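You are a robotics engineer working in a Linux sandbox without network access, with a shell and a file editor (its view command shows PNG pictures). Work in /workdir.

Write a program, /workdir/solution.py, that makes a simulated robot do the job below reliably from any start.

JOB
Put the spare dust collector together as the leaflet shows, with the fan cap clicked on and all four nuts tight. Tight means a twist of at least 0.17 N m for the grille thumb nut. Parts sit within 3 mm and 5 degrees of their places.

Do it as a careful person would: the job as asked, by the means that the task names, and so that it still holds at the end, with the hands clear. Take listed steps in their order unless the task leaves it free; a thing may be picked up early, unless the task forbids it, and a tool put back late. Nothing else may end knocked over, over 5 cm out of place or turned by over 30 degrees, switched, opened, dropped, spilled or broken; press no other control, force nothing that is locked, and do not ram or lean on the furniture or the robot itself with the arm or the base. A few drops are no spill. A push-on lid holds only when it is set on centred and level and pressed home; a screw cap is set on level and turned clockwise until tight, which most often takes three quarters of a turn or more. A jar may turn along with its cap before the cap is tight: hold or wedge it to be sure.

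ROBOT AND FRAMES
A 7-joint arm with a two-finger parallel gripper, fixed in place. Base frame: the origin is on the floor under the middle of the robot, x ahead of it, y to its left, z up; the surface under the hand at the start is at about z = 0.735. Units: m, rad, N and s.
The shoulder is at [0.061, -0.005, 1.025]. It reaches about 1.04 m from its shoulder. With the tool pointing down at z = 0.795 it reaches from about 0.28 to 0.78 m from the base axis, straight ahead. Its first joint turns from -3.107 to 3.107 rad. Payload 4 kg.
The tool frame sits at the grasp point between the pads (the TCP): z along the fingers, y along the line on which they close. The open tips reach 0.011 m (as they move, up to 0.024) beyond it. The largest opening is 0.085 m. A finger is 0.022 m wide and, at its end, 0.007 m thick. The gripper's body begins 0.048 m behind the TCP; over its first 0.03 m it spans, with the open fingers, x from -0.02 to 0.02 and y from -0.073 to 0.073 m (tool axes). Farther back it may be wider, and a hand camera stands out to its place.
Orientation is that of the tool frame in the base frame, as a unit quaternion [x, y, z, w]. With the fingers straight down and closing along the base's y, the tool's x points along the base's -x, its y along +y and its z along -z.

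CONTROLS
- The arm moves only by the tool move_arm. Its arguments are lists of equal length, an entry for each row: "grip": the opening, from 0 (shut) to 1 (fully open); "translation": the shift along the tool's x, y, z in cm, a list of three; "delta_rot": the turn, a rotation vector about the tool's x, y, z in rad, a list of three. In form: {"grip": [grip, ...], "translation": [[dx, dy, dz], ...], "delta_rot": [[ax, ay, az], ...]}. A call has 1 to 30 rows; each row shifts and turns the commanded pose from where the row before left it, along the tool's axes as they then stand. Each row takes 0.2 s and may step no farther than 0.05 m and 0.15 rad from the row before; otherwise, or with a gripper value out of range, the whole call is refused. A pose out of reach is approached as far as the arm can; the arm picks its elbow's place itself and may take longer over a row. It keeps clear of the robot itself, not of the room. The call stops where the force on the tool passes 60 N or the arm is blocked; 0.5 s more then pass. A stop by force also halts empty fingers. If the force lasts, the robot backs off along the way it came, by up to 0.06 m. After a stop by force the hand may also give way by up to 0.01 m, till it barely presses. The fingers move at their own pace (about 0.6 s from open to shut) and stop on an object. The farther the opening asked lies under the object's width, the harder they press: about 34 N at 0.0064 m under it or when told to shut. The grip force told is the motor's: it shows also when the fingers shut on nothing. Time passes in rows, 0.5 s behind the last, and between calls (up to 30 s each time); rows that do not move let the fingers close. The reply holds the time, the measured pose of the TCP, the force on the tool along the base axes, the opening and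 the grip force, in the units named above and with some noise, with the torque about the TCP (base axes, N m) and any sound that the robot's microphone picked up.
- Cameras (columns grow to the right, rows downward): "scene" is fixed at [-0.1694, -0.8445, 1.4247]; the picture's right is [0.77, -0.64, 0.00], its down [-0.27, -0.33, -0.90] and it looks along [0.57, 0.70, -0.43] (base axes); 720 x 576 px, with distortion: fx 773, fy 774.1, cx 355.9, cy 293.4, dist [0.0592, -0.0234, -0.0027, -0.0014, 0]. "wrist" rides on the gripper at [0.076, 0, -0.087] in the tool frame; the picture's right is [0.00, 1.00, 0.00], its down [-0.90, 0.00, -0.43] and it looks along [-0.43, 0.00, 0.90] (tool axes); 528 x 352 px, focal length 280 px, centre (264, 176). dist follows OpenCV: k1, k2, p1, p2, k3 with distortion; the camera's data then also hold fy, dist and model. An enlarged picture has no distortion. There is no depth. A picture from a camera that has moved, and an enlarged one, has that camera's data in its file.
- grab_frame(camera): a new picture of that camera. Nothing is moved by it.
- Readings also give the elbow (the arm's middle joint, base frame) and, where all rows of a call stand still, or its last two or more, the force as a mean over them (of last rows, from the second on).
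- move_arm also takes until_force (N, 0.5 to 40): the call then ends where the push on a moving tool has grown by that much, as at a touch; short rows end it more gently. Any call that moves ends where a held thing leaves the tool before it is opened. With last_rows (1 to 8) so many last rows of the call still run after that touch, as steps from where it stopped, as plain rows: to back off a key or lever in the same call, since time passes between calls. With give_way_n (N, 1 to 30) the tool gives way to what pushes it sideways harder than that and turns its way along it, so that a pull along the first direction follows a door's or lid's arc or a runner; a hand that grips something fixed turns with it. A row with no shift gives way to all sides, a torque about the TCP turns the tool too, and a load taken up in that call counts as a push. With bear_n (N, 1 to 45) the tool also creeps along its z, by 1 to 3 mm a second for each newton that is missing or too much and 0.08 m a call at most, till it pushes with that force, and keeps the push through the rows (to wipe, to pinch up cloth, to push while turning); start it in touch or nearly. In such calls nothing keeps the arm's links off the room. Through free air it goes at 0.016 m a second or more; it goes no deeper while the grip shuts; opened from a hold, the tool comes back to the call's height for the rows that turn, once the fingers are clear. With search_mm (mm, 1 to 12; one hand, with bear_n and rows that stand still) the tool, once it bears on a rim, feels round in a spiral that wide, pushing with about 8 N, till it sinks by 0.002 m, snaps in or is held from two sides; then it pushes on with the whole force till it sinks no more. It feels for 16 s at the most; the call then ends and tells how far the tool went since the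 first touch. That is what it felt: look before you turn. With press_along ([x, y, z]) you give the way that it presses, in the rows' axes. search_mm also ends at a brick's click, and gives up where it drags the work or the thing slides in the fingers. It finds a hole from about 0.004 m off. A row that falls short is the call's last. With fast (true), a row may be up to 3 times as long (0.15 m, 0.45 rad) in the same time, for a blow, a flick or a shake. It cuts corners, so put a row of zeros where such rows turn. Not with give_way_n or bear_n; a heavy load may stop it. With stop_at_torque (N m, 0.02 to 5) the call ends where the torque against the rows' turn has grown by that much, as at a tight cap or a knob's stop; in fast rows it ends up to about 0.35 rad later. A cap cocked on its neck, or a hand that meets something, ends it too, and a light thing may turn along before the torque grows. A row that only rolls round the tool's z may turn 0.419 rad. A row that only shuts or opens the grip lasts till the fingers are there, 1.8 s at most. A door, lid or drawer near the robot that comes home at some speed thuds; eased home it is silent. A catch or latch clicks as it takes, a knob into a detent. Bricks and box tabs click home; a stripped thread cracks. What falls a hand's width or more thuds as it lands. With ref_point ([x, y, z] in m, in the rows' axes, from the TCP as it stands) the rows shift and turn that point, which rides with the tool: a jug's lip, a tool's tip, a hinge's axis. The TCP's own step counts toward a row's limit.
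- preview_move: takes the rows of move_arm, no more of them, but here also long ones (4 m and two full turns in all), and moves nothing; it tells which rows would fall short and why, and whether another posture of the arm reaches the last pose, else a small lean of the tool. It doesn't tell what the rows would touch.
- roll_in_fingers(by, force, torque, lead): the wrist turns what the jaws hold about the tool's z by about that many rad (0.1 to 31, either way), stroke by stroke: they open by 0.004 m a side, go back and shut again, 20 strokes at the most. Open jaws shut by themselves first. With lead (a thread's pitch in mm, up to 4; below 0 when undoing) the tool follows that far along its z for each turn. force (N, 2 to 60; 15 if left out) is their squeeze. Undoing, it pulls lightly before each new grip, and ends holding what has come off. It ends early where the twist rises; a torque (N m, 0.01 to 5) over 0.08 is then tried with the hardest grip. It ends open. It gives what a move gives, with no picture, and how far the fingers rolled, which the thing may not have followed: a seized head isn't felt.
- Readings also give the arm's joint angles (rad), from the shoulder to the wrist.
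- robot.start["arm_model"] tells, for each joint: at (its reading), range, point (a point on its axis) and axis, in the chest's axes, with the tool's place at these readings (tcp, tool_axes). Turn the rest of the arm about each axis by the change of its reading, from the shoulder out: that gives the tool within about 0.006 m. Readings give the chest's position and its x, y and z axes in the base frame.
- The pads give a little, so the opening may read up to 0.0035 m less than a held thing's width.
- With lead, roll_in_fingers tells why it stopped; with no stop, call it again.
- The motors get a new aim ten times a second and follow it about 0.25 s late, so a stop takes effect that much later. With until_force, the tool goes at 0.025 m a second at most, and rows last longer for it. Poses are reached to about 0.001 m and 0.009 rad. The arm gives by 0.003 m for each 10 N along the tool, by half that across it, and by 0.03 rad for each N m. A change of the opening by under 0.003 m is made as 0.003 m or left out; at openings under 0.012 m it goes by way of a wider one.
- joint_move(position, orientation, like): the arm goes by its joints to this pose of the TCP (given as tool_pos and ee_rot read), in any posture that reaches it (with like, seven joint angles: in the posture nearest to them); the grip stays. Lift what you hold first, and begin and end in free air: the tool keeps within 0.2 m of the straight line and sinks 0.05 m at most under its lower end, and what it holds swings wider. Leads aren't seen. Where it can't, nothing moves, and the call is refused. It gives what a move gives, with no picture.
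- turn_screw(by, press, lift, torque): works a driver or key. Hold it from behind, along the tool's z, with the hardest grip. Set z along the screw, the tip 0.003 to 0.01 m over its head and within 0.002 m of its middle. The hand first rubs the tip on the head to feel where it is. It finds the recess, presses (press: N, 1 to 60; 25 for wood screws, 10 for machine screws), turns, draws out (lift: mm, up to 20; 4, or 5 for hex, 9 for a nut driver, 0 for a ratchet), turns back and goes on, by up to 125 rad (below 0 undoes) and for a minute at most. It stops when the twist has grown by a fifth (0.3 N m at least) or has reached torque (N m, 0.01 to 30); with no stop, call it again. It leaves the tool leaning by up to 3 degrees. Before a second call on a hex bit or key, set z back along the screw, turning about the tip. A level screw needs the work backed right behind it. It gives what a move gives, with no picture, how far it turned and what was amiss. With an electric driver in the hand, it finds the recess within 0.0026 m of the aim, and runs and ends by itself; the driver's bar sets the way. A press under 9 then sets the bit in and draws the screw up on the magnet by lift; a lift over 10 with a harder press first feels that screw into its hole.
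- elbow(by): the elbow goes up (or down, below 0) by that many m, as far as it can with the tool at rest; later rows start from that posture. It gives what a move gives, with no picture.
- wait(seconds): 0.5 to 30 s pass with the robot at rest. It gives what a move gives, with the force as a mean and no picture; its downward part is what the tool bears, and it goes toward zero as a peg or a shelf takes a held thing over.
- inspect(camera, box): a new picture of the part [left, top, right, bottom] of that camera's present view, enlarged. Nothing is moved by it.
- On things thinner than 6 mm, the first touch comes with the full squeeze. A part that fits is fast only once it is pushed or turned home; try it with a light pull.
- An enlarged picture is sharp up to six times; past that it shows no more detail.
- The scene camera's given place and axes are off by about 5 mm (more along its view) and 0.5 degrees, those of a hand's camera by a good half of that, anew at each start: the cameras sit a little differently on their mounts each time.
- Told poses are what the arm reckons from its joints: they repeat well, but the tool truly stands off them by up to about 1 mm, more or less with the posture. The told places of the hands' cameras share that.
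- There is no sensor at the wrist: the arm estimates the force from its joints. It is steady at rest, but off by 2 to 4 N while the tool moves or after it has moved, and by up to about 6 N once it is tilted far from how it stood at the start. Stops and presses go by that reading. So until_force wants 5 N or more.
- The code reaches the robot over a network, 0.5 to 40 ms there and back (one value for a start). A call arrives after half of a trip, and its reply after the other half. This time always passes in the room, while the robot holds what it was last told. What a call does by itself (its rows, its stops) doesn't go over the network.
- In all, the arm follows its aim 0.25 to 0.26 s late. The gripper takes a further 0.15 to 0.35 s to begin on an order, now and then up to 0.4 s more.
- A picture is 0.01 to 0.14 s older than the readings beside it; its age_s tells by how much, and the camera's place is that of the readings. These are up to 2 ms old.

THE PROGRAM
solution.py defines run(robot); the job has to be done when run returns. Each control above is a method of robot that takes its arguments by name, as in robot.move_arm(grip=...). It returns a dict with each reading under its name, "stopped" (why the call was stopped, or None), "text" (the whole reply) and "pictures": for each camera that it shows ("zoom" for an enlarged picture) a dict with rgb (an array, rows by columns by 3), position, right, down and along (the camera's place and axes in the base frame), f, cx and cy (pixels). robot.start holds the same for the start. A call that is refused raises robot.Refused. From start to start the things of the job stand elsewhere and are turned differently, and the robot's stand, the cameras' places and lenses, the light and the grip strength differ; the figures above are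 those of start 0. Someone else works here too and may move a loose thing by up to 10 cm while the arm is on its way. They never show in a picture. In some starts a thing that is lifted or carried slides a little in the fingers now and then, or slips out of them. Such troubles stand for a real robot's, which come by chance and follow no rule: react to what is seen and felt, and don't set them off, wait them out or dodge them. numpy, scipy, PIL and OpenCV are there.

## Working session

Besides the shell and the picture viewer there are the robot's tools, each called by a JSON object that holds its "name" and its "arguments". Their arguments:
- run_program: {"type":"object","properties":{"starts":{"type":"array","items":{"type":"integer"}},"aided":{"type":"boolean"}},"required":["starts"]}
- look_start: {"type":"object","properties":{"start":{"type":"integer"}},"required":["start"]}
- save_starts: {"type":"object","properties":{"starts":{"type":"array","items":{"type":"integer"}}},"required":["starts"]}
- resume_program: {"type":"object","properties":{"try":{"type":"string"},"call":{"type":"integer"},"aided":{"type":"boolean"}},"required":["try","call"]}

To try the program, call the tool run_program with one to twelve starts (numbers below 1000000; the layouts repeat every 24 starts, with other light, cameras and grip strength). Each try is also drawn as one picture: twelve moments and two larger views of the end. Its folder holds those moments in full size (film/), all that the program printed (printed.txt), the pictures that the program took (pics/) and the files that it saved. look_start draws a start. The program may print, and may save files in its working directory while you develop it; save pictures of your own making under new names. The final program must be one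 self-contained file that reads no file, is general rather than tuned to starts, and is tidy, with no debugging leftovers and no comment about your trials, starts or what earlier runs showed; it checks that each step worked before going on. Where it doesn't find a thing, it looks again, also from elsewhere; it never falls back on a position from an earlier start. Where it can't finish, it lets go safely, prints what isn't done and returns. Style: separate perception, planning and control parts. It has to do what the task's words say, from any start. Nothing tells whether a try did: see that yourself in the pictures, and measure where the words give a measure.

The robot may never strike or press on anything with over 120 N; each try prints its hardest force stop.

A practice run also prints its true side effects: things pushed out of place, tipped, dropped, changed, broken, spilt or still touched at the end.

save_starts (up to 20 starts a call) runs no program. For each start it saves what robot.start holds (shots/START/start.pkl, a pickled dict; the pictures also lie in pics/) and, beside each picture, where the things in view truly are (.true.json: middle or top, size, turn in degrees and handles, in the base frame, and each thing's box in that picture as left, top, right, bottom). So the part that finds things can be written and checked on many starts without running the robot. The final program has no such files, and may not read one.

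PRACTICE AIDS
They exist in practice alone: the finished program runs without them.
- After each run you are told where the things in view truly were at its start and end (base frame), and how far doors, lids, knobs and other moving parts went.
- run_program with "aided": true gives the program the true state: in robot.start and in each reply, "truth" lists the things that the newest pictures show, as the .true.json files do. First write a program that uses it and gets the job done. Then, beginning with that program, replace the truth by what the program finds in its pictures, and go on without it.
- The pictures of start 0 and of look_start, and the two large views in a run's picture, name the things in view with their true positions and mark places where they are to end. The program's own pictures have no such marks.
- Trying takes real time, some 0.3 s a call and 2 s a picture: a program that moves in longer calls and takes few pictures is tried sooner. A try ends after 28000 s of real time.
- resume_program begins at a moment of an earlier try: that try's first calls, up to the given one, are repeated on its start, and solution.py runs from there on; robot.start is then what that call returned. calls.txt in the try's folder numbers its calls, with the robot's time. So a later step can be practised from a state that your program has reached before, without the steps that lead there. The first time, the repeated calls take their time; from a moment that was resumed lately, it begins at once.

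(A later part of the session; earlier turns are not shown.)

```bash
cd /workdir; cat src/g_reach.py src/h_plan.py
```

```text
# =============================================================================
# Planning
# =============================================================================

TOOL_DOWN = np.diag([-1.0, 1.0, -1.0])
SPIN_LIMIT = 2.65


class Reach:
    """What the arm can reach with its elbow up, from the arm model.

    The tool's orientation is told by its lean (a level rotation vector) and its spin, which is
    0 with the camera on the far side and is bounded by the last joint.
    """

    def __init__(self, start):
        model, chest = start["arm_model"], Pose(start["chest position"], np.array(start["chest axes"]).T)
        points, axes = chest(model["point"]), unit(np.array(model["axis"]) @ chest.R.T)
        self.shoulder = np.r_[points[0, :2], points[1, 2]]
        self.upper = abs((points[3] - points[1]) @ axes[2])
        self.fore = abs((points[5] - points[3]) @ axes[4])
        self.hand = abs((chest(model["tcp"]) - points[5]) @ axes[6])
        self.longest = self.upper + self.fore - 22 * MM

    def wrist(self, tool):
        return tool.p - self.hand * tool.R[:, 2] - self.shoulder

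    def bearing(self, point):
        return math.atan2(point[1] - self.shoulder[1], point[0] - self.shoulder[0])

    def radius(self, point):
        return norm(np.asarray(point)[:2] - self.shoulder[:2])

    def point(self, bearing, radius, z):
        return np.r_[self.shoulder[:2] + radius * yawed(bearing)[:2, 0], z]

    def joints(self, tool):
        wrist = self.wrist(tool)
        span = min(norm(wrist), self.upper + self.fore)
        elbow = math.acos(np.clip(
            (span ** 2 - self.upper ** 2 - self.fore ** 2) / (2 * self.upper * self.fore), -1, 1))
        base = math.atan2(wrist[1], wrist[0])
        lift = (math.atan2(norm(wrist[:2]), wrist[2])
                - math.atan2(self.fore * math.sin(elbow), self.upper + self.fore * math.cos(elbow)))
        rest = (yawed(base) @ turn([0, lift + elbow, 0])).T @ tool.R @ yawed(math.pi)
        twist = math.atan2(rest[1, 2], rest[0, 2])
        bend = math.acos(np.clip(rest[2, 2], -1, 1))
        roll = math.atan2(rest[2, 1], -rest[2, 0])
        return np.array([base, lift, 0.0, elbow, -twist, bend, -roll])

    def allows(self, tool):
        if not 0.27 < norm(self.wrist(tool)) <= self.longest:
            return False
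        spin = self.lean_and_spin(tool)[1]
        if abs(spin) > SPIN_LIMIT:
            return False
        _, lift, _, _, twist, bend, roll = self.joints(tool)
        return (lift > 0.25 and 0.15 < bend < 1.95 and abs(twist) < 1.45
                and abs(roll) < SPIN_LIMIT and abs(roll - spin) < 2)

    def swivel(self, tool, elbow):
        """How far the elbow has swung out from its highest place: the angle and the height lost."""
        axis, arm = unit(self.wrist(tool)), elbow - self.shoulder
        out, top = arm - axis * (arm @ axis), unit(UP - axis * axis[2])
        return math.acos(np.clip(unit(out) @ top, -1, 1)), (norm(out) - out @ top) * top[2]

    def strain(self, tool):
        """A small cost for a spin near its limit."""
        return 0.02 * self.lean_and_spin(tool)[1] ** 2

    def lean_and_spin(self, tool):
        x, y, z = tool.R[:, 2]
        lean = np.array([y, -x, 0.0]) * math.atan2(math.hypot(x, y), -z) / max(math.hypot(x, y), 1e-9)
        upright = Pose(R=turn(-lean) @ tool.R @ TOOL_DOWN)
        return lean, wrap(upright.yaw - self.bearing(tool.p) + math.pi)

    def orientation(self, point, lean, spin):
        return turn(lean) @ yawed(self.bearing(point) + spin - math.pi) @ TOOL_DOWN

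    def upright(self, point, spin):
        return Pose(point, self.orientation(point, np.zeros(3), spin))

    def outward_lean(self, point, angle):
        return yawed(self.bearing(point)) @ np.array([0.0, -angle, 0.0])

    def drawn_in(self, tool):
        """The pose, shifted toward the base as far as it is out of reach."""
        wrist = self.wrist(tool)
        room = math.sqrt(max((self.longest + 5 * MM) ** 2 - wrist[2] ** 2, 0.01))
        return tool.shifted(np.r_[unit(wrist[:2]) * min(0.0, room - norm(wrist[:2])), 0.0])


TRAVEL_HEIGHT = TABLE + 130 * MM
HOVER_HEIGHT = TABLE + 65 * MM
BODY_SKIN = np.vstack([block.skin(12 * MM) for block in HAND_BODY])


class Scene:
    """What is known of the parts, the table and the leaflet's stand."""

    def __init__(self):
        self.parts = []
        self.stand = None
        self.ground = Ground()

    def of_kind(self, kind, fitted):
        return [part for part in self.parts if part.kind is kind and part.fitted == fitted]

    def missing(self, extra=()):
        known = [part.kind for part in (*self.parts, *extra)]
        return [kind for kind in KINDS if known.count(kind) < kind.count]

    def pick_out(self, seen):
        """The best of the sightings that fill gaps in the scene and leave room for each other."""
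        chosen = []
        for one in sorted(seen, key=lambda one: (KINDS.index(one.kind), -one.merit)):
            drawn = self.stand is not None and self.stand.hides(one.middle[None], one.eye, 0.0)[0]
            if (one.kind in self.missing(chosen) and not drawn
                    and not any(one.clashes(part) for part in self.parts + chosen)):
                chosen.append(one)
        return chosen

    def stand_distance(self, points):
        return math.inf if self.stand is None else self.stand.distance(points).min()

    def near(self, point, distance, skip=()):
        return [part for part in self.parts if part not in skip
                and norm((part.middle - point)[:2]) < distance + part.kind.radius]

    def near_hand(self, tool, skip=()):
        back = -0.08 * tool.R[:, 2]
        return self.near(tool.p + back, 0.15 + norm(back[:2]), skip)

    def clearance(self, tool, opening, parts):
        """Room between the hand and the parts; the hand's body counts as 6 mm larger."""
        fingers, local = finger_blocks(opening), tool.inverse()
        tips = tool(np.vstack([block.skin(6 * MM) for block in fingers[:4]]))
        body = tool(BODY_SKIN)
        room = min(body[:, 2].min() - TABLE - 12 * MM, self.stand_distance(tips) - 3 * MM,
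                   self.stand_distance(body) - 6 * MM)
        for part in parts:
            skin = (local @ part.pose)(part.kind.skin)
            room = min(room, *(block.distance(skin).min() for block in fingers),
                       *(block.distance(skin).min() - 6 * MM for block in HAND_BODY))
            if norm((part.middle - tool.p)[:2]) < part.kind.radius + 50 * MM:
                room = min(room, part.kind.distance(part.pose.inverse()(tips)).min())
        return room


class Grip:
    """A place where a kind of part can be pinched as it lies (sizes in mm, directions in degrees).

    `floor` is the lowest height for the fingertips, `across` lists the closing directions
    and `skews` the angles by which the pads may meet the faces when the part is far off.
    """

    def __init__(self, width, floor, across=range(0, 180, 15), at=(0, 0), squeeze=2.3, cost=0.0,
                 skews=(), tilt=UPRIGHT):
        self.width, self.floor, self.squeeze = width * MM, floor * MM, squeeze * MM
        self.across, self.skews = np.radians(across), np.radians(skews)
        self.at, self.cost, self.tilt = np.array(at) * MM, cost, tilt


# The first grip of each kind leaves the fingers room at the part's seat.
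GRIPS = {
    MOTOR: [Grip(39.9, 9.5, (0, 90)),
            Grip(39.9, 11, (0,), (0, 11), tilt=ON_EDGE), Grip(39.9, 13, (0,), (0, 8), tilt=ON_SHAFT)],
    FAN: [Grip(25.8, 9.5), Grip(25.8, 14.7, tilt=FLIPPED)],
    CAP: [Grip(18.9, 2.2), Grip(18.9, 2.2, tilt=FLIPPED), Grip(18.9, 4, (0,), tilt=ON_EDGE)],
    SLEEVE: [Grip(15.9, 36), Grip(15.9, 2.5, (0,), (0, -14), tilt=ON_EDGE)],
    FRAME: [Grip(4.1, 11, (0,), squeeze=8),
            *[Grip(4.1, 11, (0,), (0, y), 8, 0.5, (4, 8)) for y in (-20, 20)],
            *[Grip(3.1, 7, (0,), (x, y), 8, 1.2, (4, 8)) for x in (-78.4, 78.4) for y in (-35, 0, 35)],
            *[Grip(3.1, 7, (90,), (x, y), 8, 1.2, (4, 8)) for x in (-35, 0, 35) for y in (-78.4, 78.4)]],
    FILTER: [Grip(39.9, 6.5, (0,)), Grip(39.9, 2.5, (0,), cost=0.1, skews=(5, 10, 15)),
             Grip(16.7, 24, (0,), tilt=ON_SIDE),
             *[Grip(39.9, 4, (0,), (0, y), tilt=FLIPPED) for y in (-28, 28)]],
    GRILLE: [Grip(13.7, 4.5, squeeze=8)],
    NUT: [Grip(24.2, 3.5, range(15, 180, 30), squeeze=2.7),
          Grip(24.2, 3.5, range(15, 180, 30), squeeze=2.7, tilt=FLIPPED),
          Grip(24.6, 6, (0,), squeeze=3, tilt=ON_EDGE)],
    REST: [Grip(30, 5, (90,)), Grip(30, 2.5, (90,), squeeze=4, cost=0.1, skews=(5, 10, 15, 20)),
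           Grip(22.5, 14, (90,), tilt=ON_EDGE), *[Grip(30, 6, (90,), (x, 0), tilt=FLIPPED) for x in (-22, 22)]],
    HOUSING: [Grip(3.5, 42, (0,), (x, 0), 8) for x in (-78.2, 78.2)]
    + [Grip(3.5, 42, (90,), (0, y), 8) for y in (-78.2, 78.2)]}
PITCHES = np.radians([0, 2, 4, 6, 9, 12, 15, 18, 21, 25, 29, 33, 37, 41, 45, 50, 55, 60])


def footprints(tool, opening):
    """Points all over the two fingertips."""
    return tool(np.array([(x * MM, side * (opening / 2 + y * MM), tip_reach(opening))
                          for side in (-1, 1) for x in range(-12, 13, 2) for y in range(0, 10, 2)]))


class Grasp:
    """A tool pose in a part's frame that pinches it at a grip.

    `square` is that pose once the pads have squared the part up, and `pinch` a point between them.
    """

    def __init__(self, kind, grip, direction, pitch, skew=0.0):
        self.grip, self.pitch, self.skew = grip, pitch, skew
        self.opening = grip.width + 13 * MM + 30 * MM * math.tan(abs(skew))
        upright = yawed(direction - math.pi / 2) @ TOOL_DOWN
        rotation = upright @ turn([0, pitch, 0])
        tip = tip_reach(grip.width)
        back = -math.copysign(PAD_HALF_WIDTH, pitch)
        corner = np.r_[grip.at, grip.floor] + upright[:, 0] * back * max(0, 1 - abs(pitch) / math.radians(45))
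        tool = square = Pose(corner - rotation @ (back, 0, tip), rotation)
        if skew:
            tool = square.turned(skew * rotation[:, 0], square((0, 0, tip - 8 * MM)))
            tool = tool.raised(grip.floor - min(footprints(tool, width)[:, 2].min()
                                                for width in (grip.width, self.opening)))
        local = kind.lying(grip.tilt).inverse()
        self.tool, self.square = local @ tool, local @ square
        self.pinch = local(np.r_[grip.at, grip.floor + 4 * MM])
        self.cost = grip.cost + (1.5 if pitch > 0 else 3.0) * abs(pitch) + 8 * abs(skew)


def hovering(tool, opening):
    """The tool pose raised until its fingertips clear the loose parts."""
    lowest = tool(np.array([(x, 0, tip_reach(opening)) for x in (-PAD_HALF_WIDTH, PAD_HALF_WIDTH)]))
    return tool.raised(max(HOVER_HEIGHT - lowest[:, 2].min(), 25 * MM))


class Transfer:
    """A grasp of a part and the place to which it is to bring it."""

    def __init__(self, grasp, place, cost):
        self.grasp, self.place, self.cost = grasp, place, cost


def grasps(kind, rough):
    """All grasps of an upright part; rough ones use any grip and lean far."""
    pitches = PITCHES if rough else PITCHES[PITCHES < math.radians(26)]
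    return [Grasp(kind, grip, direction, pitch, skew)
            for grip in GRIPS[kind][:None if rough else 1] if grip.tilt == UPRIGHT
            for direction in np.r_[grip.across, grip.across + math.pi]
            for pitch in np.r_[pitches, -pitches[1:]]
            for skew in ([0.0, *grip.skews, *-grip.skews] if rough else [0.0])]


def level_moves(kind, rough=False):
    """Ways to move an upright part: a cost, a grasp and the part's pose over its new place."""
    return [(grasp.cost, grasp, Pose()) for grasp in grasps(kind, rough)]


def righting_moves(part):
    """Ways to take a fallen part and let it go as near to upright as the hand can lean."""
    kind, moves = part.kind, []
    grips = [grip for grip in GRIPS[kind] if (part.pose @ kind.lying(grip.tilt).inverse()).tilt < 0.9]
    for grip, pitch in itertools.product(grips, np.radians([0, 15, 30, 40, 48, 55, 62, -15, -28, -38])):
        for direction in np.r_[grip.across, grip.across + math.pi]:
            grasp = Grasp(kind, grip, direction, pitch)
            along = grasp.square.R[:, 2]
            off = math.acos(np.clip(-along[2], -1, 1))
            axis = unit(np.cross(along, -UP) + 1e-6 * grasp.square.R[:, 1])
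            for lean in {min(off, limit) for limit in (0.0, 0.6, 0.72, 0.85, 1.0, 1.12)}:
                left = off - lean
                if lean and left > 0.1 and kind.height > 4 * kind.radius:
                    continue
                pose = Pose(R=turn_between(turn(lean * axis) @ along, -UP))
                lowest = min(pose(kind.skin)[:, 2].min(),
                             footprints(pose @ grasp.square, grip.width + 8 * MM)[:, 2].min() - 3 * MM)
                pose = pose.shifted(-np.r_[pose(kind.middle)[:2], lowest])
                drop = pose(kind.skin)[:, 2].min()
                moves.append((3 * max(0.0, left - 0.65) + 0.5 * (left + pitch ** 2 + lean ** 2) + 80 * drop,
                              grasp, pose))
    return moves


def taking_cost(scene, part, grasp):
    """How near the hand comes to other things, and to rims, as it takes a part."""
    tool = part.pose @ grasp.tool
    others = scene.near_hand(tool, [part])
    room = scene.clearance(tool, grasp.opening, others)
    if room < 2 * MM or scene.clearance(tool, grasp.opening, [part]) < 0.5 * MM:
        return math.inf
    room = min(room, scene.clearance(tool.raised(30 * MM), grasp.opening, others))
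    if footprints(tool, grasp.grip.width)[:, 2].min() < TABLE + MM:
        return math.inf
    tips = footprints(tool, grasp.opening)
    weight = 2.0 if tips[:, 2].min() < TABLE + 12 * MM else 0.1
    return math.inf if room < 2 * MM else max(0.0, 1 - room / (12 * MM)) + weight * scene.ground.roughness(tips)


def leaving_cost(reach, tool, place):
    """The arm's strain at a place; a part that stays fallen is best laid where the hand can lean along it."""
    across = yawed(reach.bearing(tool.p))[:, 1]
    return reach.strain(tool) + 0.4 * abs(tool.R[:, 1] @ across) * (place.tilt > 1.0)


def plan_transfer(scene, reach, part, moves, places, rise):
    """The best move that brings a part to one of the places, coming down by `rise` at the end."""
    best, taking = Transfer(None, None, math.inf), {}
    for cost, grasp, attitude in sorted(moves, key=lambda move: move[0]):
        if cost + 0.05 >= best.cost:
            break
        tool = part.pose @ grasp.tool
        if (taking.get(grasp) == math.inf or not reach.allows(tool)
                or not reach.allows(hovering(tool, grasp.opening))):
            continue
        ends = [(place @ attitude @ grasp.square, place @ attitude) for place in places]
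        ends = [(leaving_cost(reach, end, place), end, place) for end, place in ends
                if reach.allows(end) and reach.allows(end.raised(rise))]
        if ends and grasp not in taking:
            taking[grasp] = reach.strain(tool) + taking_cost(scene, part, grasp)
        for leaving, end, place in sorted(ends, key=lambda end: end[0])[:8]:
            total = cost + taking[grasp] + leaving
            if total >= best.cost:
                break
            if scene.clearance(end, grasp.grip.width + 6 * MM, scene.near_hand(end, [part])) > 0.8 * MM:
                best = Transfer(grasp, place, total)
    return None if best.grasp is None else best


def free_spots(scene, reach, part):
    """A few smooth, empty places on the table, within easy reach, for a part."""
    margin, handy = (25 * MM, 0.54) if part.fallen else (8 * MM, 0.48)
    size = part.kind.radius + margin
    disc = np.array([(x, y, 0) for x in np.arange(-size, size, 3 * MM) for y in np.arange(-size, size, 3 * MM)
                     if math.hypot(x, y) < size])
    spots, chosen = [], []
    for bearing, radius in itertools.product(np.arange(-1.2, 1.25, 0.05), np.arange(0.32, 0.63, 0.02)):
        spot = reach.point(bearing, radius, TABLE)
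        room = min(norm((other.middle - spot)[:2]) - other.kind.radius - size
                   for other in scene.parts if other is not part)
        if room > 15 * MM and scene.ground.spans(spot):
            rough = scene.ground.roughness(spot + disc)
            if rough < 0.02:
                spots.append((30 * rough + 0.3 * norm(spot - part.middle) + 2 * abs(radius - handy)
                              - 3 * min(room, 0.1), spot))
    for _, spot in sorted(spots, key=lambda spot: spot[0]):
        if len(chosen) < 3 and all(norm(spot - other) > 50 * MM for other in chosen):
            chosen.append(spot)
    return chosen


def screwing_pose(reach, stud, spin, rise=0.0):
    """The upright tool pose that holds a nut down on the grille at a stud."""
    return reach.upright(np.r_[stud[:2], TABLE + 91 * MM + tip_reach(24 * MM) + rise], spin)


def studs_in_reach(reach, housing):
    return all(reach.allows(screwing_pose(reach, housing((x * MM, y * MM, 0)), 0.0, 20 * MM))
               for x, y in STUDS)


def nearer_places(scene, reach, housing):
    """Places to which the housing can be slid so that all its nuts can be turned, best first."""
    outline = np.pad(Block.outline(np.full(2, 84 * MM), 16 * MM, 4 * MM)[0], ((0, 0), (0, 1)))
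    others = scene.near(housing.middle, 0.2, [housing])
    inward, places = reach.bearing(housing.middle) + math.pi, []
    for angle, twist in itertools.product(np.arange(-0.8, 0.9, 0.2), (0.0, -0.12, 0.12, -0.24, 0.24)):
        for way in np.arange(5, 130, 3) * MM:
            place = housing.pose.shifted(way * yawed(inward + angle)[:, 0]).turned(twist * UP)
            if studs_in_reach(reach, place.shifted(-3 * MM * yawed(inward)[:, 0])):
                swept = np.vstack([housing.pose.toward(place, share)(outline) for share in (0.3, 0.65, 1)])
                blocked = sum((other.kind.distance(other.pose.inverse()(swept + 10 * MM * UP)) < 0).any()
                              for other in others)
                places.append((way + 0.03 * abs(twist) + blocked + 0.2 * scene.ground.roughness(swept), place))
                break
    return [place for _, place in sorted(places, key=lambda place: place[0])]


def viewpoint(scene, reach, point, distance, spins, look):
    """A tool pose whose camera sees a point along `look`, leaning as far as it has to."""
    ray = CAMERA.R @ unit([0.0, -0.23, 1.0])
    options = itertools.product(np.arange(-0.48, 1.3, 0.06), range(len(spins)))
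    for lean, rank in sorted(options, key=lambda option: abs(option[0]) + 0.1 * option[1]):
        upright = reach.upright(point, spins[rank]).R
        rotation = turn_between(upright @ ray, turn(reach.outward_lean(point, lean)) @ look) @ upright
        tool = Pose(point - rotation @ (distance * ray + CAMERA.p), rotation)
        if reach.allows(tool) and scene.clearance(tool, OPENING, scene.near(tool.p, 0.1)) > 15 * MM:
            return tool
    return None


def survey_points(scene, reach, radii, span, spacing):
    """Points on arcs round the base, to and fro on both sides of the housing."""
    middle = reach.bearing(scene.parts[0].middle) if scene.parts else 0.0
    return [reach.point(middle + side * (-1) ** k, radius, TABLE) for k, radius in enumerate(radii)
            for side in np.linspace(-span, span, 1 + round(2 * span * radius / spacing))]


def route(scene, reach, start, end, height, load=None):
    """Poses that rise to the height, swing round the base clear of the stand and come down again.

    `load` holds the points of a carried part in the tool frame; such a part is kept level.
    """
    level = load is not None

    def chart(tool):
        lean, spin = reach.lean_and_spin(tool)
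        bearing = reach.bearing(tool.p)
        lean = yawed(-bearing - level * spin) @ lean
        return np.array([bearing, reach.radius(tool.p), tool.p[2], spin, lean[0], lean[1]])

    def pose(bearing, radius, z, spin, *lean):
        point = reach.point(bearing, radius, z)
        lean = yawed(bearing + level * spin) @ np.r_[lean, 0.0]
        return reach.drawn_in(Pose(point, reach.orientation(point, lean, spin)))

    def between(a, b):
        change = b - a
        way = norm([change[0] * max(a[1], b[1]), change[1], change[2]])
        swing = abs(change[0] + change[3]) + norm(change[4:]) + abs(change[0]) * norm(a[4:])
        count = math.ceil(max(way / (40 * MM), swing / 0.14) - 1e-6)
        return [pose(*(a + change * (k + 1) / count)) for k in range(count)]

    outline = np.vstack([BODY_SKIN[::3], footprints(Pose(), OPENING)[::6], *([load[::3]] if level else [])])
    first, last = (chart(tool.raised(max(0.0, height - tool.p[2]))) for tool in (start, end))
    room = min(15 * MM, *(scene.stand_distance(pose(*corner)(outline)) - MM for corner in (first, last)))
    for radius in (math.inf, 0.7, 0.6, 0.5):
        inner = [np.r_[corner[0], min(corner[1], radius), corner[2:]] for corner in (first, last)]
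        swing = between(first, inner[0]) + between(*inner) + between(inner[1], last)
        if all(scene.stand_distance(tool(outline)) > room for tool in swing):
            break
    return (between(chart(start), first) + swing + between(last, chart(end)))[:-1] + [end]
```

```bash
cd /workdir; cat src/k_arm.py src/m_hand.py
```

```text
# =============================================================================
# Control
# =============================================================================

class Setback(Exception):
    """A step went wrong in a way that trying it anew may mend."""


class Arm:
    """Moves the tool along poses of the base frame and keeps the latest readings."""

    def __init__(self, robot, scene):
        self.robot, self.scene = robot, scene
        self.reach = Reach(robot.start)
        self.lens = robot.start["pictures"]["wrist"]
        self.seat, self.mount, self.pictures = CAMERA, Pose(), 0
        self.opening, self.snapped = OPENING, False
        self.read(robot.start)
        self.aim = self.pose

    def call(self, name, **arguments):
        try:
            return getattr(self.robot, name)(**arguments)
        except self.robot.Refused as refusal:
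            raise Setback(f"the robot refused a call ({refusal})") from refusal

    def read(self, reply):
        self.text = reply["text"]
        self.pose = Pose(reply["tool_pos"], Rotation.from_quat(reply["ee_rot"]).as_matrix())
        self.joints, self.elbow = np.array(reply["joint angles"]), np.array(reply["elbow"])
        self.width, self.squeeze = reply["width"], reply["finger_force"]
        self.force = np.array(reply.get("mean force", reply["wrist_force"]))
        self.stopped = reply.get("stopped") or ("out of reach" if "out of reach" in self.text else "")
        self.snapped |= any(line.startswith("heard") and ("snap" in line or "click" in line)
                            for line in self.text.splitlines())

    def rows(self, poses, free=True, **options):
        """One call that runs through the poses. Returns whether it ran to its end."""
        shifts, turns, last = [], [], self.aim
        for pose in poses:
            shifts.append((last.R.T @ (pose.p - last.p) * 100).tolist())
            turns.append(turn_of(last.R.T @ pose.R).tolist())
            last = pose
        grip = float(np.clip(self.opening / OPENING, 0, 1))
        self.read(self.call("move_arm", grip=[grip] * len(poses), translation=shifts,
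                            delta_rot=turns, **options))
        if self.stopped or "bear_n" in options:
            self.aim = self.pose
        elif options or not free or last is self.aim:
            self.aim = last
        else:
            # Rows add to a commanded pose that is never told: keep the record of it from drifting.
            self.aim = last.toward(self.pose, 0.25 if norm(self.pose.p - last.p) < 1.5 * MM else 0.85)
        return not self.stopped

    def follow(self, corners, step=30 * MM, swing=0.13, **options):
        """Go through the poses in rows of at most that step and swing."""
        poses, last = [], self.aim
        for corner in corners:
            count = max(1, math.ceil(norm(corner.p - last.p) / step - 1e-6),
                        math.ceil(norm(turn_of(last.R.T @ corner.R)) / swing - 1e-6))
            poses += [last.toward(corner, (k + 1) / count) for k in range(count)]
            last = corner
        return all(self.rows(poses[k:k + 30], **options) for k in range(0, len(poses), 30))

    def travel(self, tool, height=TRAVEL_HEIGHT + 30 * MM, load=None):
        """Go to a pose by way of a height for the TCP."""
        for _ in range(2):
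            if self.joints[1] < 0 and load is None:
                self.unwind()
            if self.follow(route(self.scene, self.reach, self.aim, tool, height, load), 48 * MM, 0.148):
                return self.raise_elbow()
            if self.stopped != "out of reach":
                break
            self.unwind()
        raise Setback("the arm was stopped on its way")

    def raise_elbow(self):
        """Bring the elbow, which strays as the tool turns, back up where it is clear of the room."""
        angle, height = self.reach.swivel(self.pose, self.elbow)
        if angle > 0.55:
            self.order("elbow", by=float(np.clip(height, 0.02, 0.3)))

    def unwind(self):
        """Rise well over the table and take the plain posture, elbow up, that the plans count on."""
        if self.pose.p[2] < TABLE + 0.24:
            self.follow([self.reach.drawn_in(self.aim.raised(rise))
                         for rise in np.linspace(0, TABLE + 0.24 - self.aim.p[2], 5)[1:]])
        for side, radius in itertools.product((0.0, 0.3, -0.3), (0.5, 0.6)):
            point = self.reach.point(self.reach.bearing(self.pose.p) + side, radius, TABLE + 0.32)
            tool = self.reach.upright(point, math.copysign(1.5, self.joints[6]))
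            with contextlib.suppress(Setback):
                return self.order("joint_move", position=tool.p.tolist(), like=self.reach.joints(tool).tolist(),
                                  orientation=Rotation.from_matrix(tool.R).as_quat().tolist())
            self.raise_elbow()
        raise Setback("the arm finds no way to its working posture")

    def rest(self, rows=2, **options):
        return self.rows([self.aim] * rows, **options)

    def set_opening(self, opening):
        self.opening = min(max(opening, 0.0), OPENING)
        self.rest(1)

    def order(self, name, **arguments):
        """One of the robot's own routines, after which the tool is held where it stands."""
        self.read(self.call(name, **arguments))
        self.aim = self.pose

    def picture(self, points=None, margin=0.0):
        """An enlarged picture that holds the points, or the widest one clear of the fingers."""
        size = np.array(self.lens["rgb"].shape[1::-1])
        middle, width = size * (0.5, 0.32), 0.636 * size[0]
        if points is not None:
            local = (self.pose @ self.seat @ self.mount).inverse()(points)
            scale = self.lens["f"] / np.maximum(local[:, 2:], 0.02)
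            pixels = (self.lens["cx"], self.lens["cy"]) + scale * local[:, :2]
            low = np.clip((pixels - margin * scale).min(0), 0, size)
            high = np.clip((pixels + margin * scale).max(0), 0, size)
            middle, width = (low + high) / 2, max(((high - low) / size).max(), 1 / 6) * size[0]
        extent = size * min(6 * math.ceil(width / 6), size[0]) // size[0]
        corner = np.clip(middle - extent / 2, 0, size - extent).astype(int)
        box = np.r_[corner, corner + extent].tolist()
        picture = self.call("inspect", camera="wrist", box=box)["pictures"]["zoom"]
        self.pictures += 1
        self.seat = self.seat.toward(self.pose.inverse() @ camera_pose(picture), 1 / (self.pictures + 2))
        return View(picture, self.mount, self.width, self.seat)


STROKE_SPIN = 2.6
SIDEWAYS_STIFFNESS = 3.0 / MM


class Hand:
    """Takes parts, carries them, sets them down and turns nuts."""

    def __init__(self, arm, scene, observer):
        self.arm, self.reach, self.scene, self.observer = arm, arm.reach, scene, observer
        self.held = self.grasp = self.anchor = self.origin = None

    def sync(self, tool):
        """Move the held part along with the tool."""
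        if self.held is not None:
            self.held.carry(tool @ self.anchor.inverse())
            self.anchor = tool

    def holds(self):
        """Whether something keeps the fingers from closing as far as they were told to."""
        return self.held is not None and self.arm.squeeze > 5 and self.arm.width > self.arm.opening + 0.6 * MM

    def tool_for(self, place):
        """The tool pose that puts the held part at a place."""
        return place @ self.held.pose.inverse() @ self.anchor

    def approach(self, part, grasp):
        """Come over a part and measure it from right above."""
        tool = hovering(part.pose @ grasp.tool, grasp.opening)
        above = self.reach.drawn_in(tool.shifted(0.7 * (part.middle - tool(CAMERA.p)) * (1, 1, 0)))
        others = self.scene.near(above.p, 0.15)
        if min(self.scene.clearance(above.toward(tool, share), grasp.opening, others)
               for share in (0.0, 0.3, 0.6)) < 10 * MM:
            above = self.reach.drawn_in(above.raised(TRAVEL_HEIGHT + 25 * MM - above.p[2]))
        self.arm.travel(above)
        part.covariance = resting(part.kind, 3)
        found, view = self.observer.sight(part, part.covariance)
        if found.support < 0.6:
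            raise Setback(f"the {part.kind.name} is not where it was")
        part.fuse(found, view)

    def take(self, part, grasp):
        self.arm.opening = grasp.opening
        if not part.fallen:
            self.approach(part, grasp)
        tool = part.pose @ grasp.tool
        over = hovering(tool, grasp.opening)
        self.arm.travel(over, max(over.p[2], self.arm.aim.p[2]))
        if not self.arm.follow([tool], 5 * MM, until_force=7):
            self.scene.ground.mark(footprints(tool, grasp.opening))
            raise Setback(f"the fingers met something beside the {part.kind.name}")
        found, view = self.observer.sight(part, part.covariance + resting(part.kind, 2, 1))
        if found.support < 0.45:
            raise Setback(f"the {part.kind.name} is not between the fingers")
        part.fuse(found, view)
        self.held, self.grasp, self.anchor, self.origin = part, grasp, view.tool, tool
        miss = (part.pose @ grasp.tool).p - view.tool.p
        if norm(miss) > 1.2 * MM:
            self.origin = tool.shifted(miss)
            self.arm.follow([self.origin], 2 * MM, until_force=7)
            self.anchor = self.arm.pose
        self.arm.set_opening(grasp.grip.width - grasp.grip.squeeze)
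        self.arm.snapped = False
        self.centre_held()
        if not self.holds() or self.arm.width > grasp.grip.width + 3 * MM + 10 * MM * abs(grasp.skew):
            self.let_go()
            self.scene.ground.mark(footprints(tool, grasp.opening))
            raise Setback(f"the fingers do not close on the {part.kind.name}")

    def centre_held(self):
        """The pads have pushed the part to their middle and squared it up."""
        part, tool = self.held, self.anchor
        pinch = part.pose(self.grasp.pinch)
        across = part.pose.R @ self.grasp.square.R[:, 1]
        part.pose = part.pose.turned(turn_of(turn_between(across, tool.R[:, 1])), pinch)
        part.pose = part.pose.shifted(tool.R[:, 1] * ((tool.p - pinch) @ tool.R[:, 1]))
        loose = 1 + 20 * abs(self.grasp.skew)
        part.covariance = part.covariance + loose ** 2 * spread((0.25, 0.4, 0.25), (0.4, 0.6, 0.6), tool.R)

    def lift(self):
        self.arm.follow([self.arm.aim.raised(20 * MM)], 8 * MM)
        self.check_held()

    def check_held(self):
        """Look at the part in the fingers and take note of how it sits there."""
        part = self.held
        self.sync(self.arm.pose)
        view = self.arm.picture(part.pose(part.kind.skin), 8 * MM)
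        self.sync(view.tool)
        for scale in (1, 2.5):
            slide = scale ** 2 * spread((2.5, 0.7, 3.5), (1.5, 5, 2), view.tool.R)
            found = self.observer.match(part, view, part.covariance + slide)
            if found.support > 0.6:
                break
        if found.support < 0.45 or not self.holds():
            raise Setback(f"the {part.kind.name} has left the fingers")
        if part.surprise(found, view) > 3.5:
            part.covariance = part.covariance + slide
        part.fuse(found, view)

    def carry(self, place):
        """Bring the held part over the other things to a place."""
        skin = self.held.pose(self.held.kind.skin)
        try:
            self.arm.travel(self.tool_for(place), TRAVEL_HEIGHT + self.anchor.p[2] - skin[:, 2].min(),
                            self.anchor.inverse()(skin))
        finally:
            self.sync(self.arm.pose)

    def move(self, place):
        """Bring the held part straight to a place nearby."""
        arrived = self.arm.follow([self.reach.drawn_in(self.tool_for(place))], 15 * MM, 0.08)
        self.sync(self.arm.pose)
        if not arrived:
            raise Setback(f"the {self.held.kind.name} was stopped on its way")

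    def lower(self, place, marks, force=7):
        """Go down to a place, slowly past the marked heights. Returns the height that is left."""
        target = self.tool_for(place)
        height, poses = self.arm.aim.p[2] - target.p[2], []
        while height > -1.5 * MM:
            slow = any(-4 * MM < height - mark < 7 * MM for mark in marks)
            height = max(height - (1.5 if slow else 5) * MM, -1.5 * MM)
            poses.append(target.raised(height))
        self.arm.follow(poses, until_force=force)
        self.sync(self.arm.pose)
        return self.arm.pose.p[2] - target.p[2]

    def feel_for(self, place):
        """Feel round for the seat on whose rim the held part stands. Returns the height that is left."""
        self.arm.rest(3, bear_n=8, search_mm=3, press_along=(-self.arm.aim.R[2]).tolist())
        self.sync(self.arm.pose)
        return self.held.pose.p[2] - place.p[2]

    def let_go(self, back=0.0):
        """Open the fingers and leave, first backward by so much if the part is to topple."""
        self.arm.set_opening(max(self.grasp.grip.width, self.arm.width) + 6 * MM)
        self.held = None
        if back:
            self.arm.follow([self.reach.drawn_in(self.arm.aim @ Pose((0, 0, -back)))], 10 * MM)
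        self.rise(60 * MM)

    def rise(self, height):
        self.arm.follow([self.reach.drawn_in(self.arm.aim.raised(share * height))
                         for share in (0.15, 0.35, 0.65, 1.0)])

    def put_back(self):
        """Set what the fingers may still hold down where it was taken."""
        if self.holds():
            self.carry((self.origin @ self.anchor.inverse() @ self.held.pose).raised(30 * MM))
            self.arm.follow([self.origin], 2 * MM, until_force=7)
            self.sync(self.arm.pose)
            self.let_go()
        self.held = None

    def press(self, point):
        """Push on a point with the shut fingertips, harder and harder until something snaps."""
        spin = self.reach.lean_and_spin(self.arm.aim)[1]
        tool = self.reach.upright(point + tip_reach(0) * UP, np.clip(spin, -2.3, 2.3))
        self.arm.travel(tool.raised(60 * MM), tool.p[2] + 60 * MM)
        self.arm.set_opening(0)
        self.arm.follow([tool.raised(10 * MM)])
        self.arm.rest(3)
        unloaded = self.arm.force
        self.arm.follow([tool.raised(-5 * MM)], MM, until_force=7)
        self.arm.rest(3)
        for _ in range(14):
            push = self.arm.force - unloaded
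            if self.arm.snapped or self.arm.stopped or push[2] > 49:
                break
            step = np.r_[push[:2] / SIDEWAYS_STIFFNESS, -(5 if push[2] < 35 else 2.5) * MM]
            self.arm.rows([self.arm.aim.shifted(step * share) for share in (0.5, 1, 1, 1)], free=False)
        self.arm.follow([tool.raised(15 * MM)], 10 * MM)
        self.rise(60 * MM)

    def roll(self, angle, swing=0.41):
        """Turn the tool about its own axis, clockwise from above for an angle over 0."""
        count = math.ceil(abs(angle) / swing)
        if not self.arm.rows([self.arm.aim @ Pose(R=yawed(angle * (k + 1) / count)) for k in range(count)]):
            raise Setback("the hand was stopped in its turn")

    def straddle(self, stud):
        """Come down with open fingers round the nut on a stud."""
        self.arm.opening = 36 * MM
        self.arm.travel(self.reach.drawn_in(screwing_pose(self.reach, stud, STROKE_SPIN, 25 * MM)))

    def run_down(self, stud, strokes):
        """Turn a nut with a light grip, which slips once the nut is down."""
        if not self.arm.follow([screwing_pose(self.reach, stud, STROKE_SPIN, MM)], 4 * MM, until_force=7):
            raise Setback("the fingers met something beside the nut")
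        for _ in range(strokes):
            self.arm.set_opening(21.5 * MM)
            self.arm.follow([screwing_pose(self.reach, stud, STROKE_SPIN)])
            self.roll(2 * STROKE_SPIN)
            self.arm.set_opening(32 * MM)
            self.arm.follow([screwing_pose(self.reach, stud, -STROKE_SPIN, MM)])
            self.roll(-2 * STROKE_SPIN)

    def tighten(self, stud):
        """Give a nut a last twist with the hardest grip. Returns whether that met the torque."""
        self.arm.follow([screwing_pose(self.reach, stud, STROKE_SPIN)])
        self.arm.set_opening(0)
        self.roll(0.4, 0.1)
        self.arm.set_opening(32 * MM)
        self.arm.order("roll_in_fingers", by=0.6, torque=0.24, lead=1.0)
        self.arm.opening = 36 * MM
        return "rose to the torque" in self.arm.text
```

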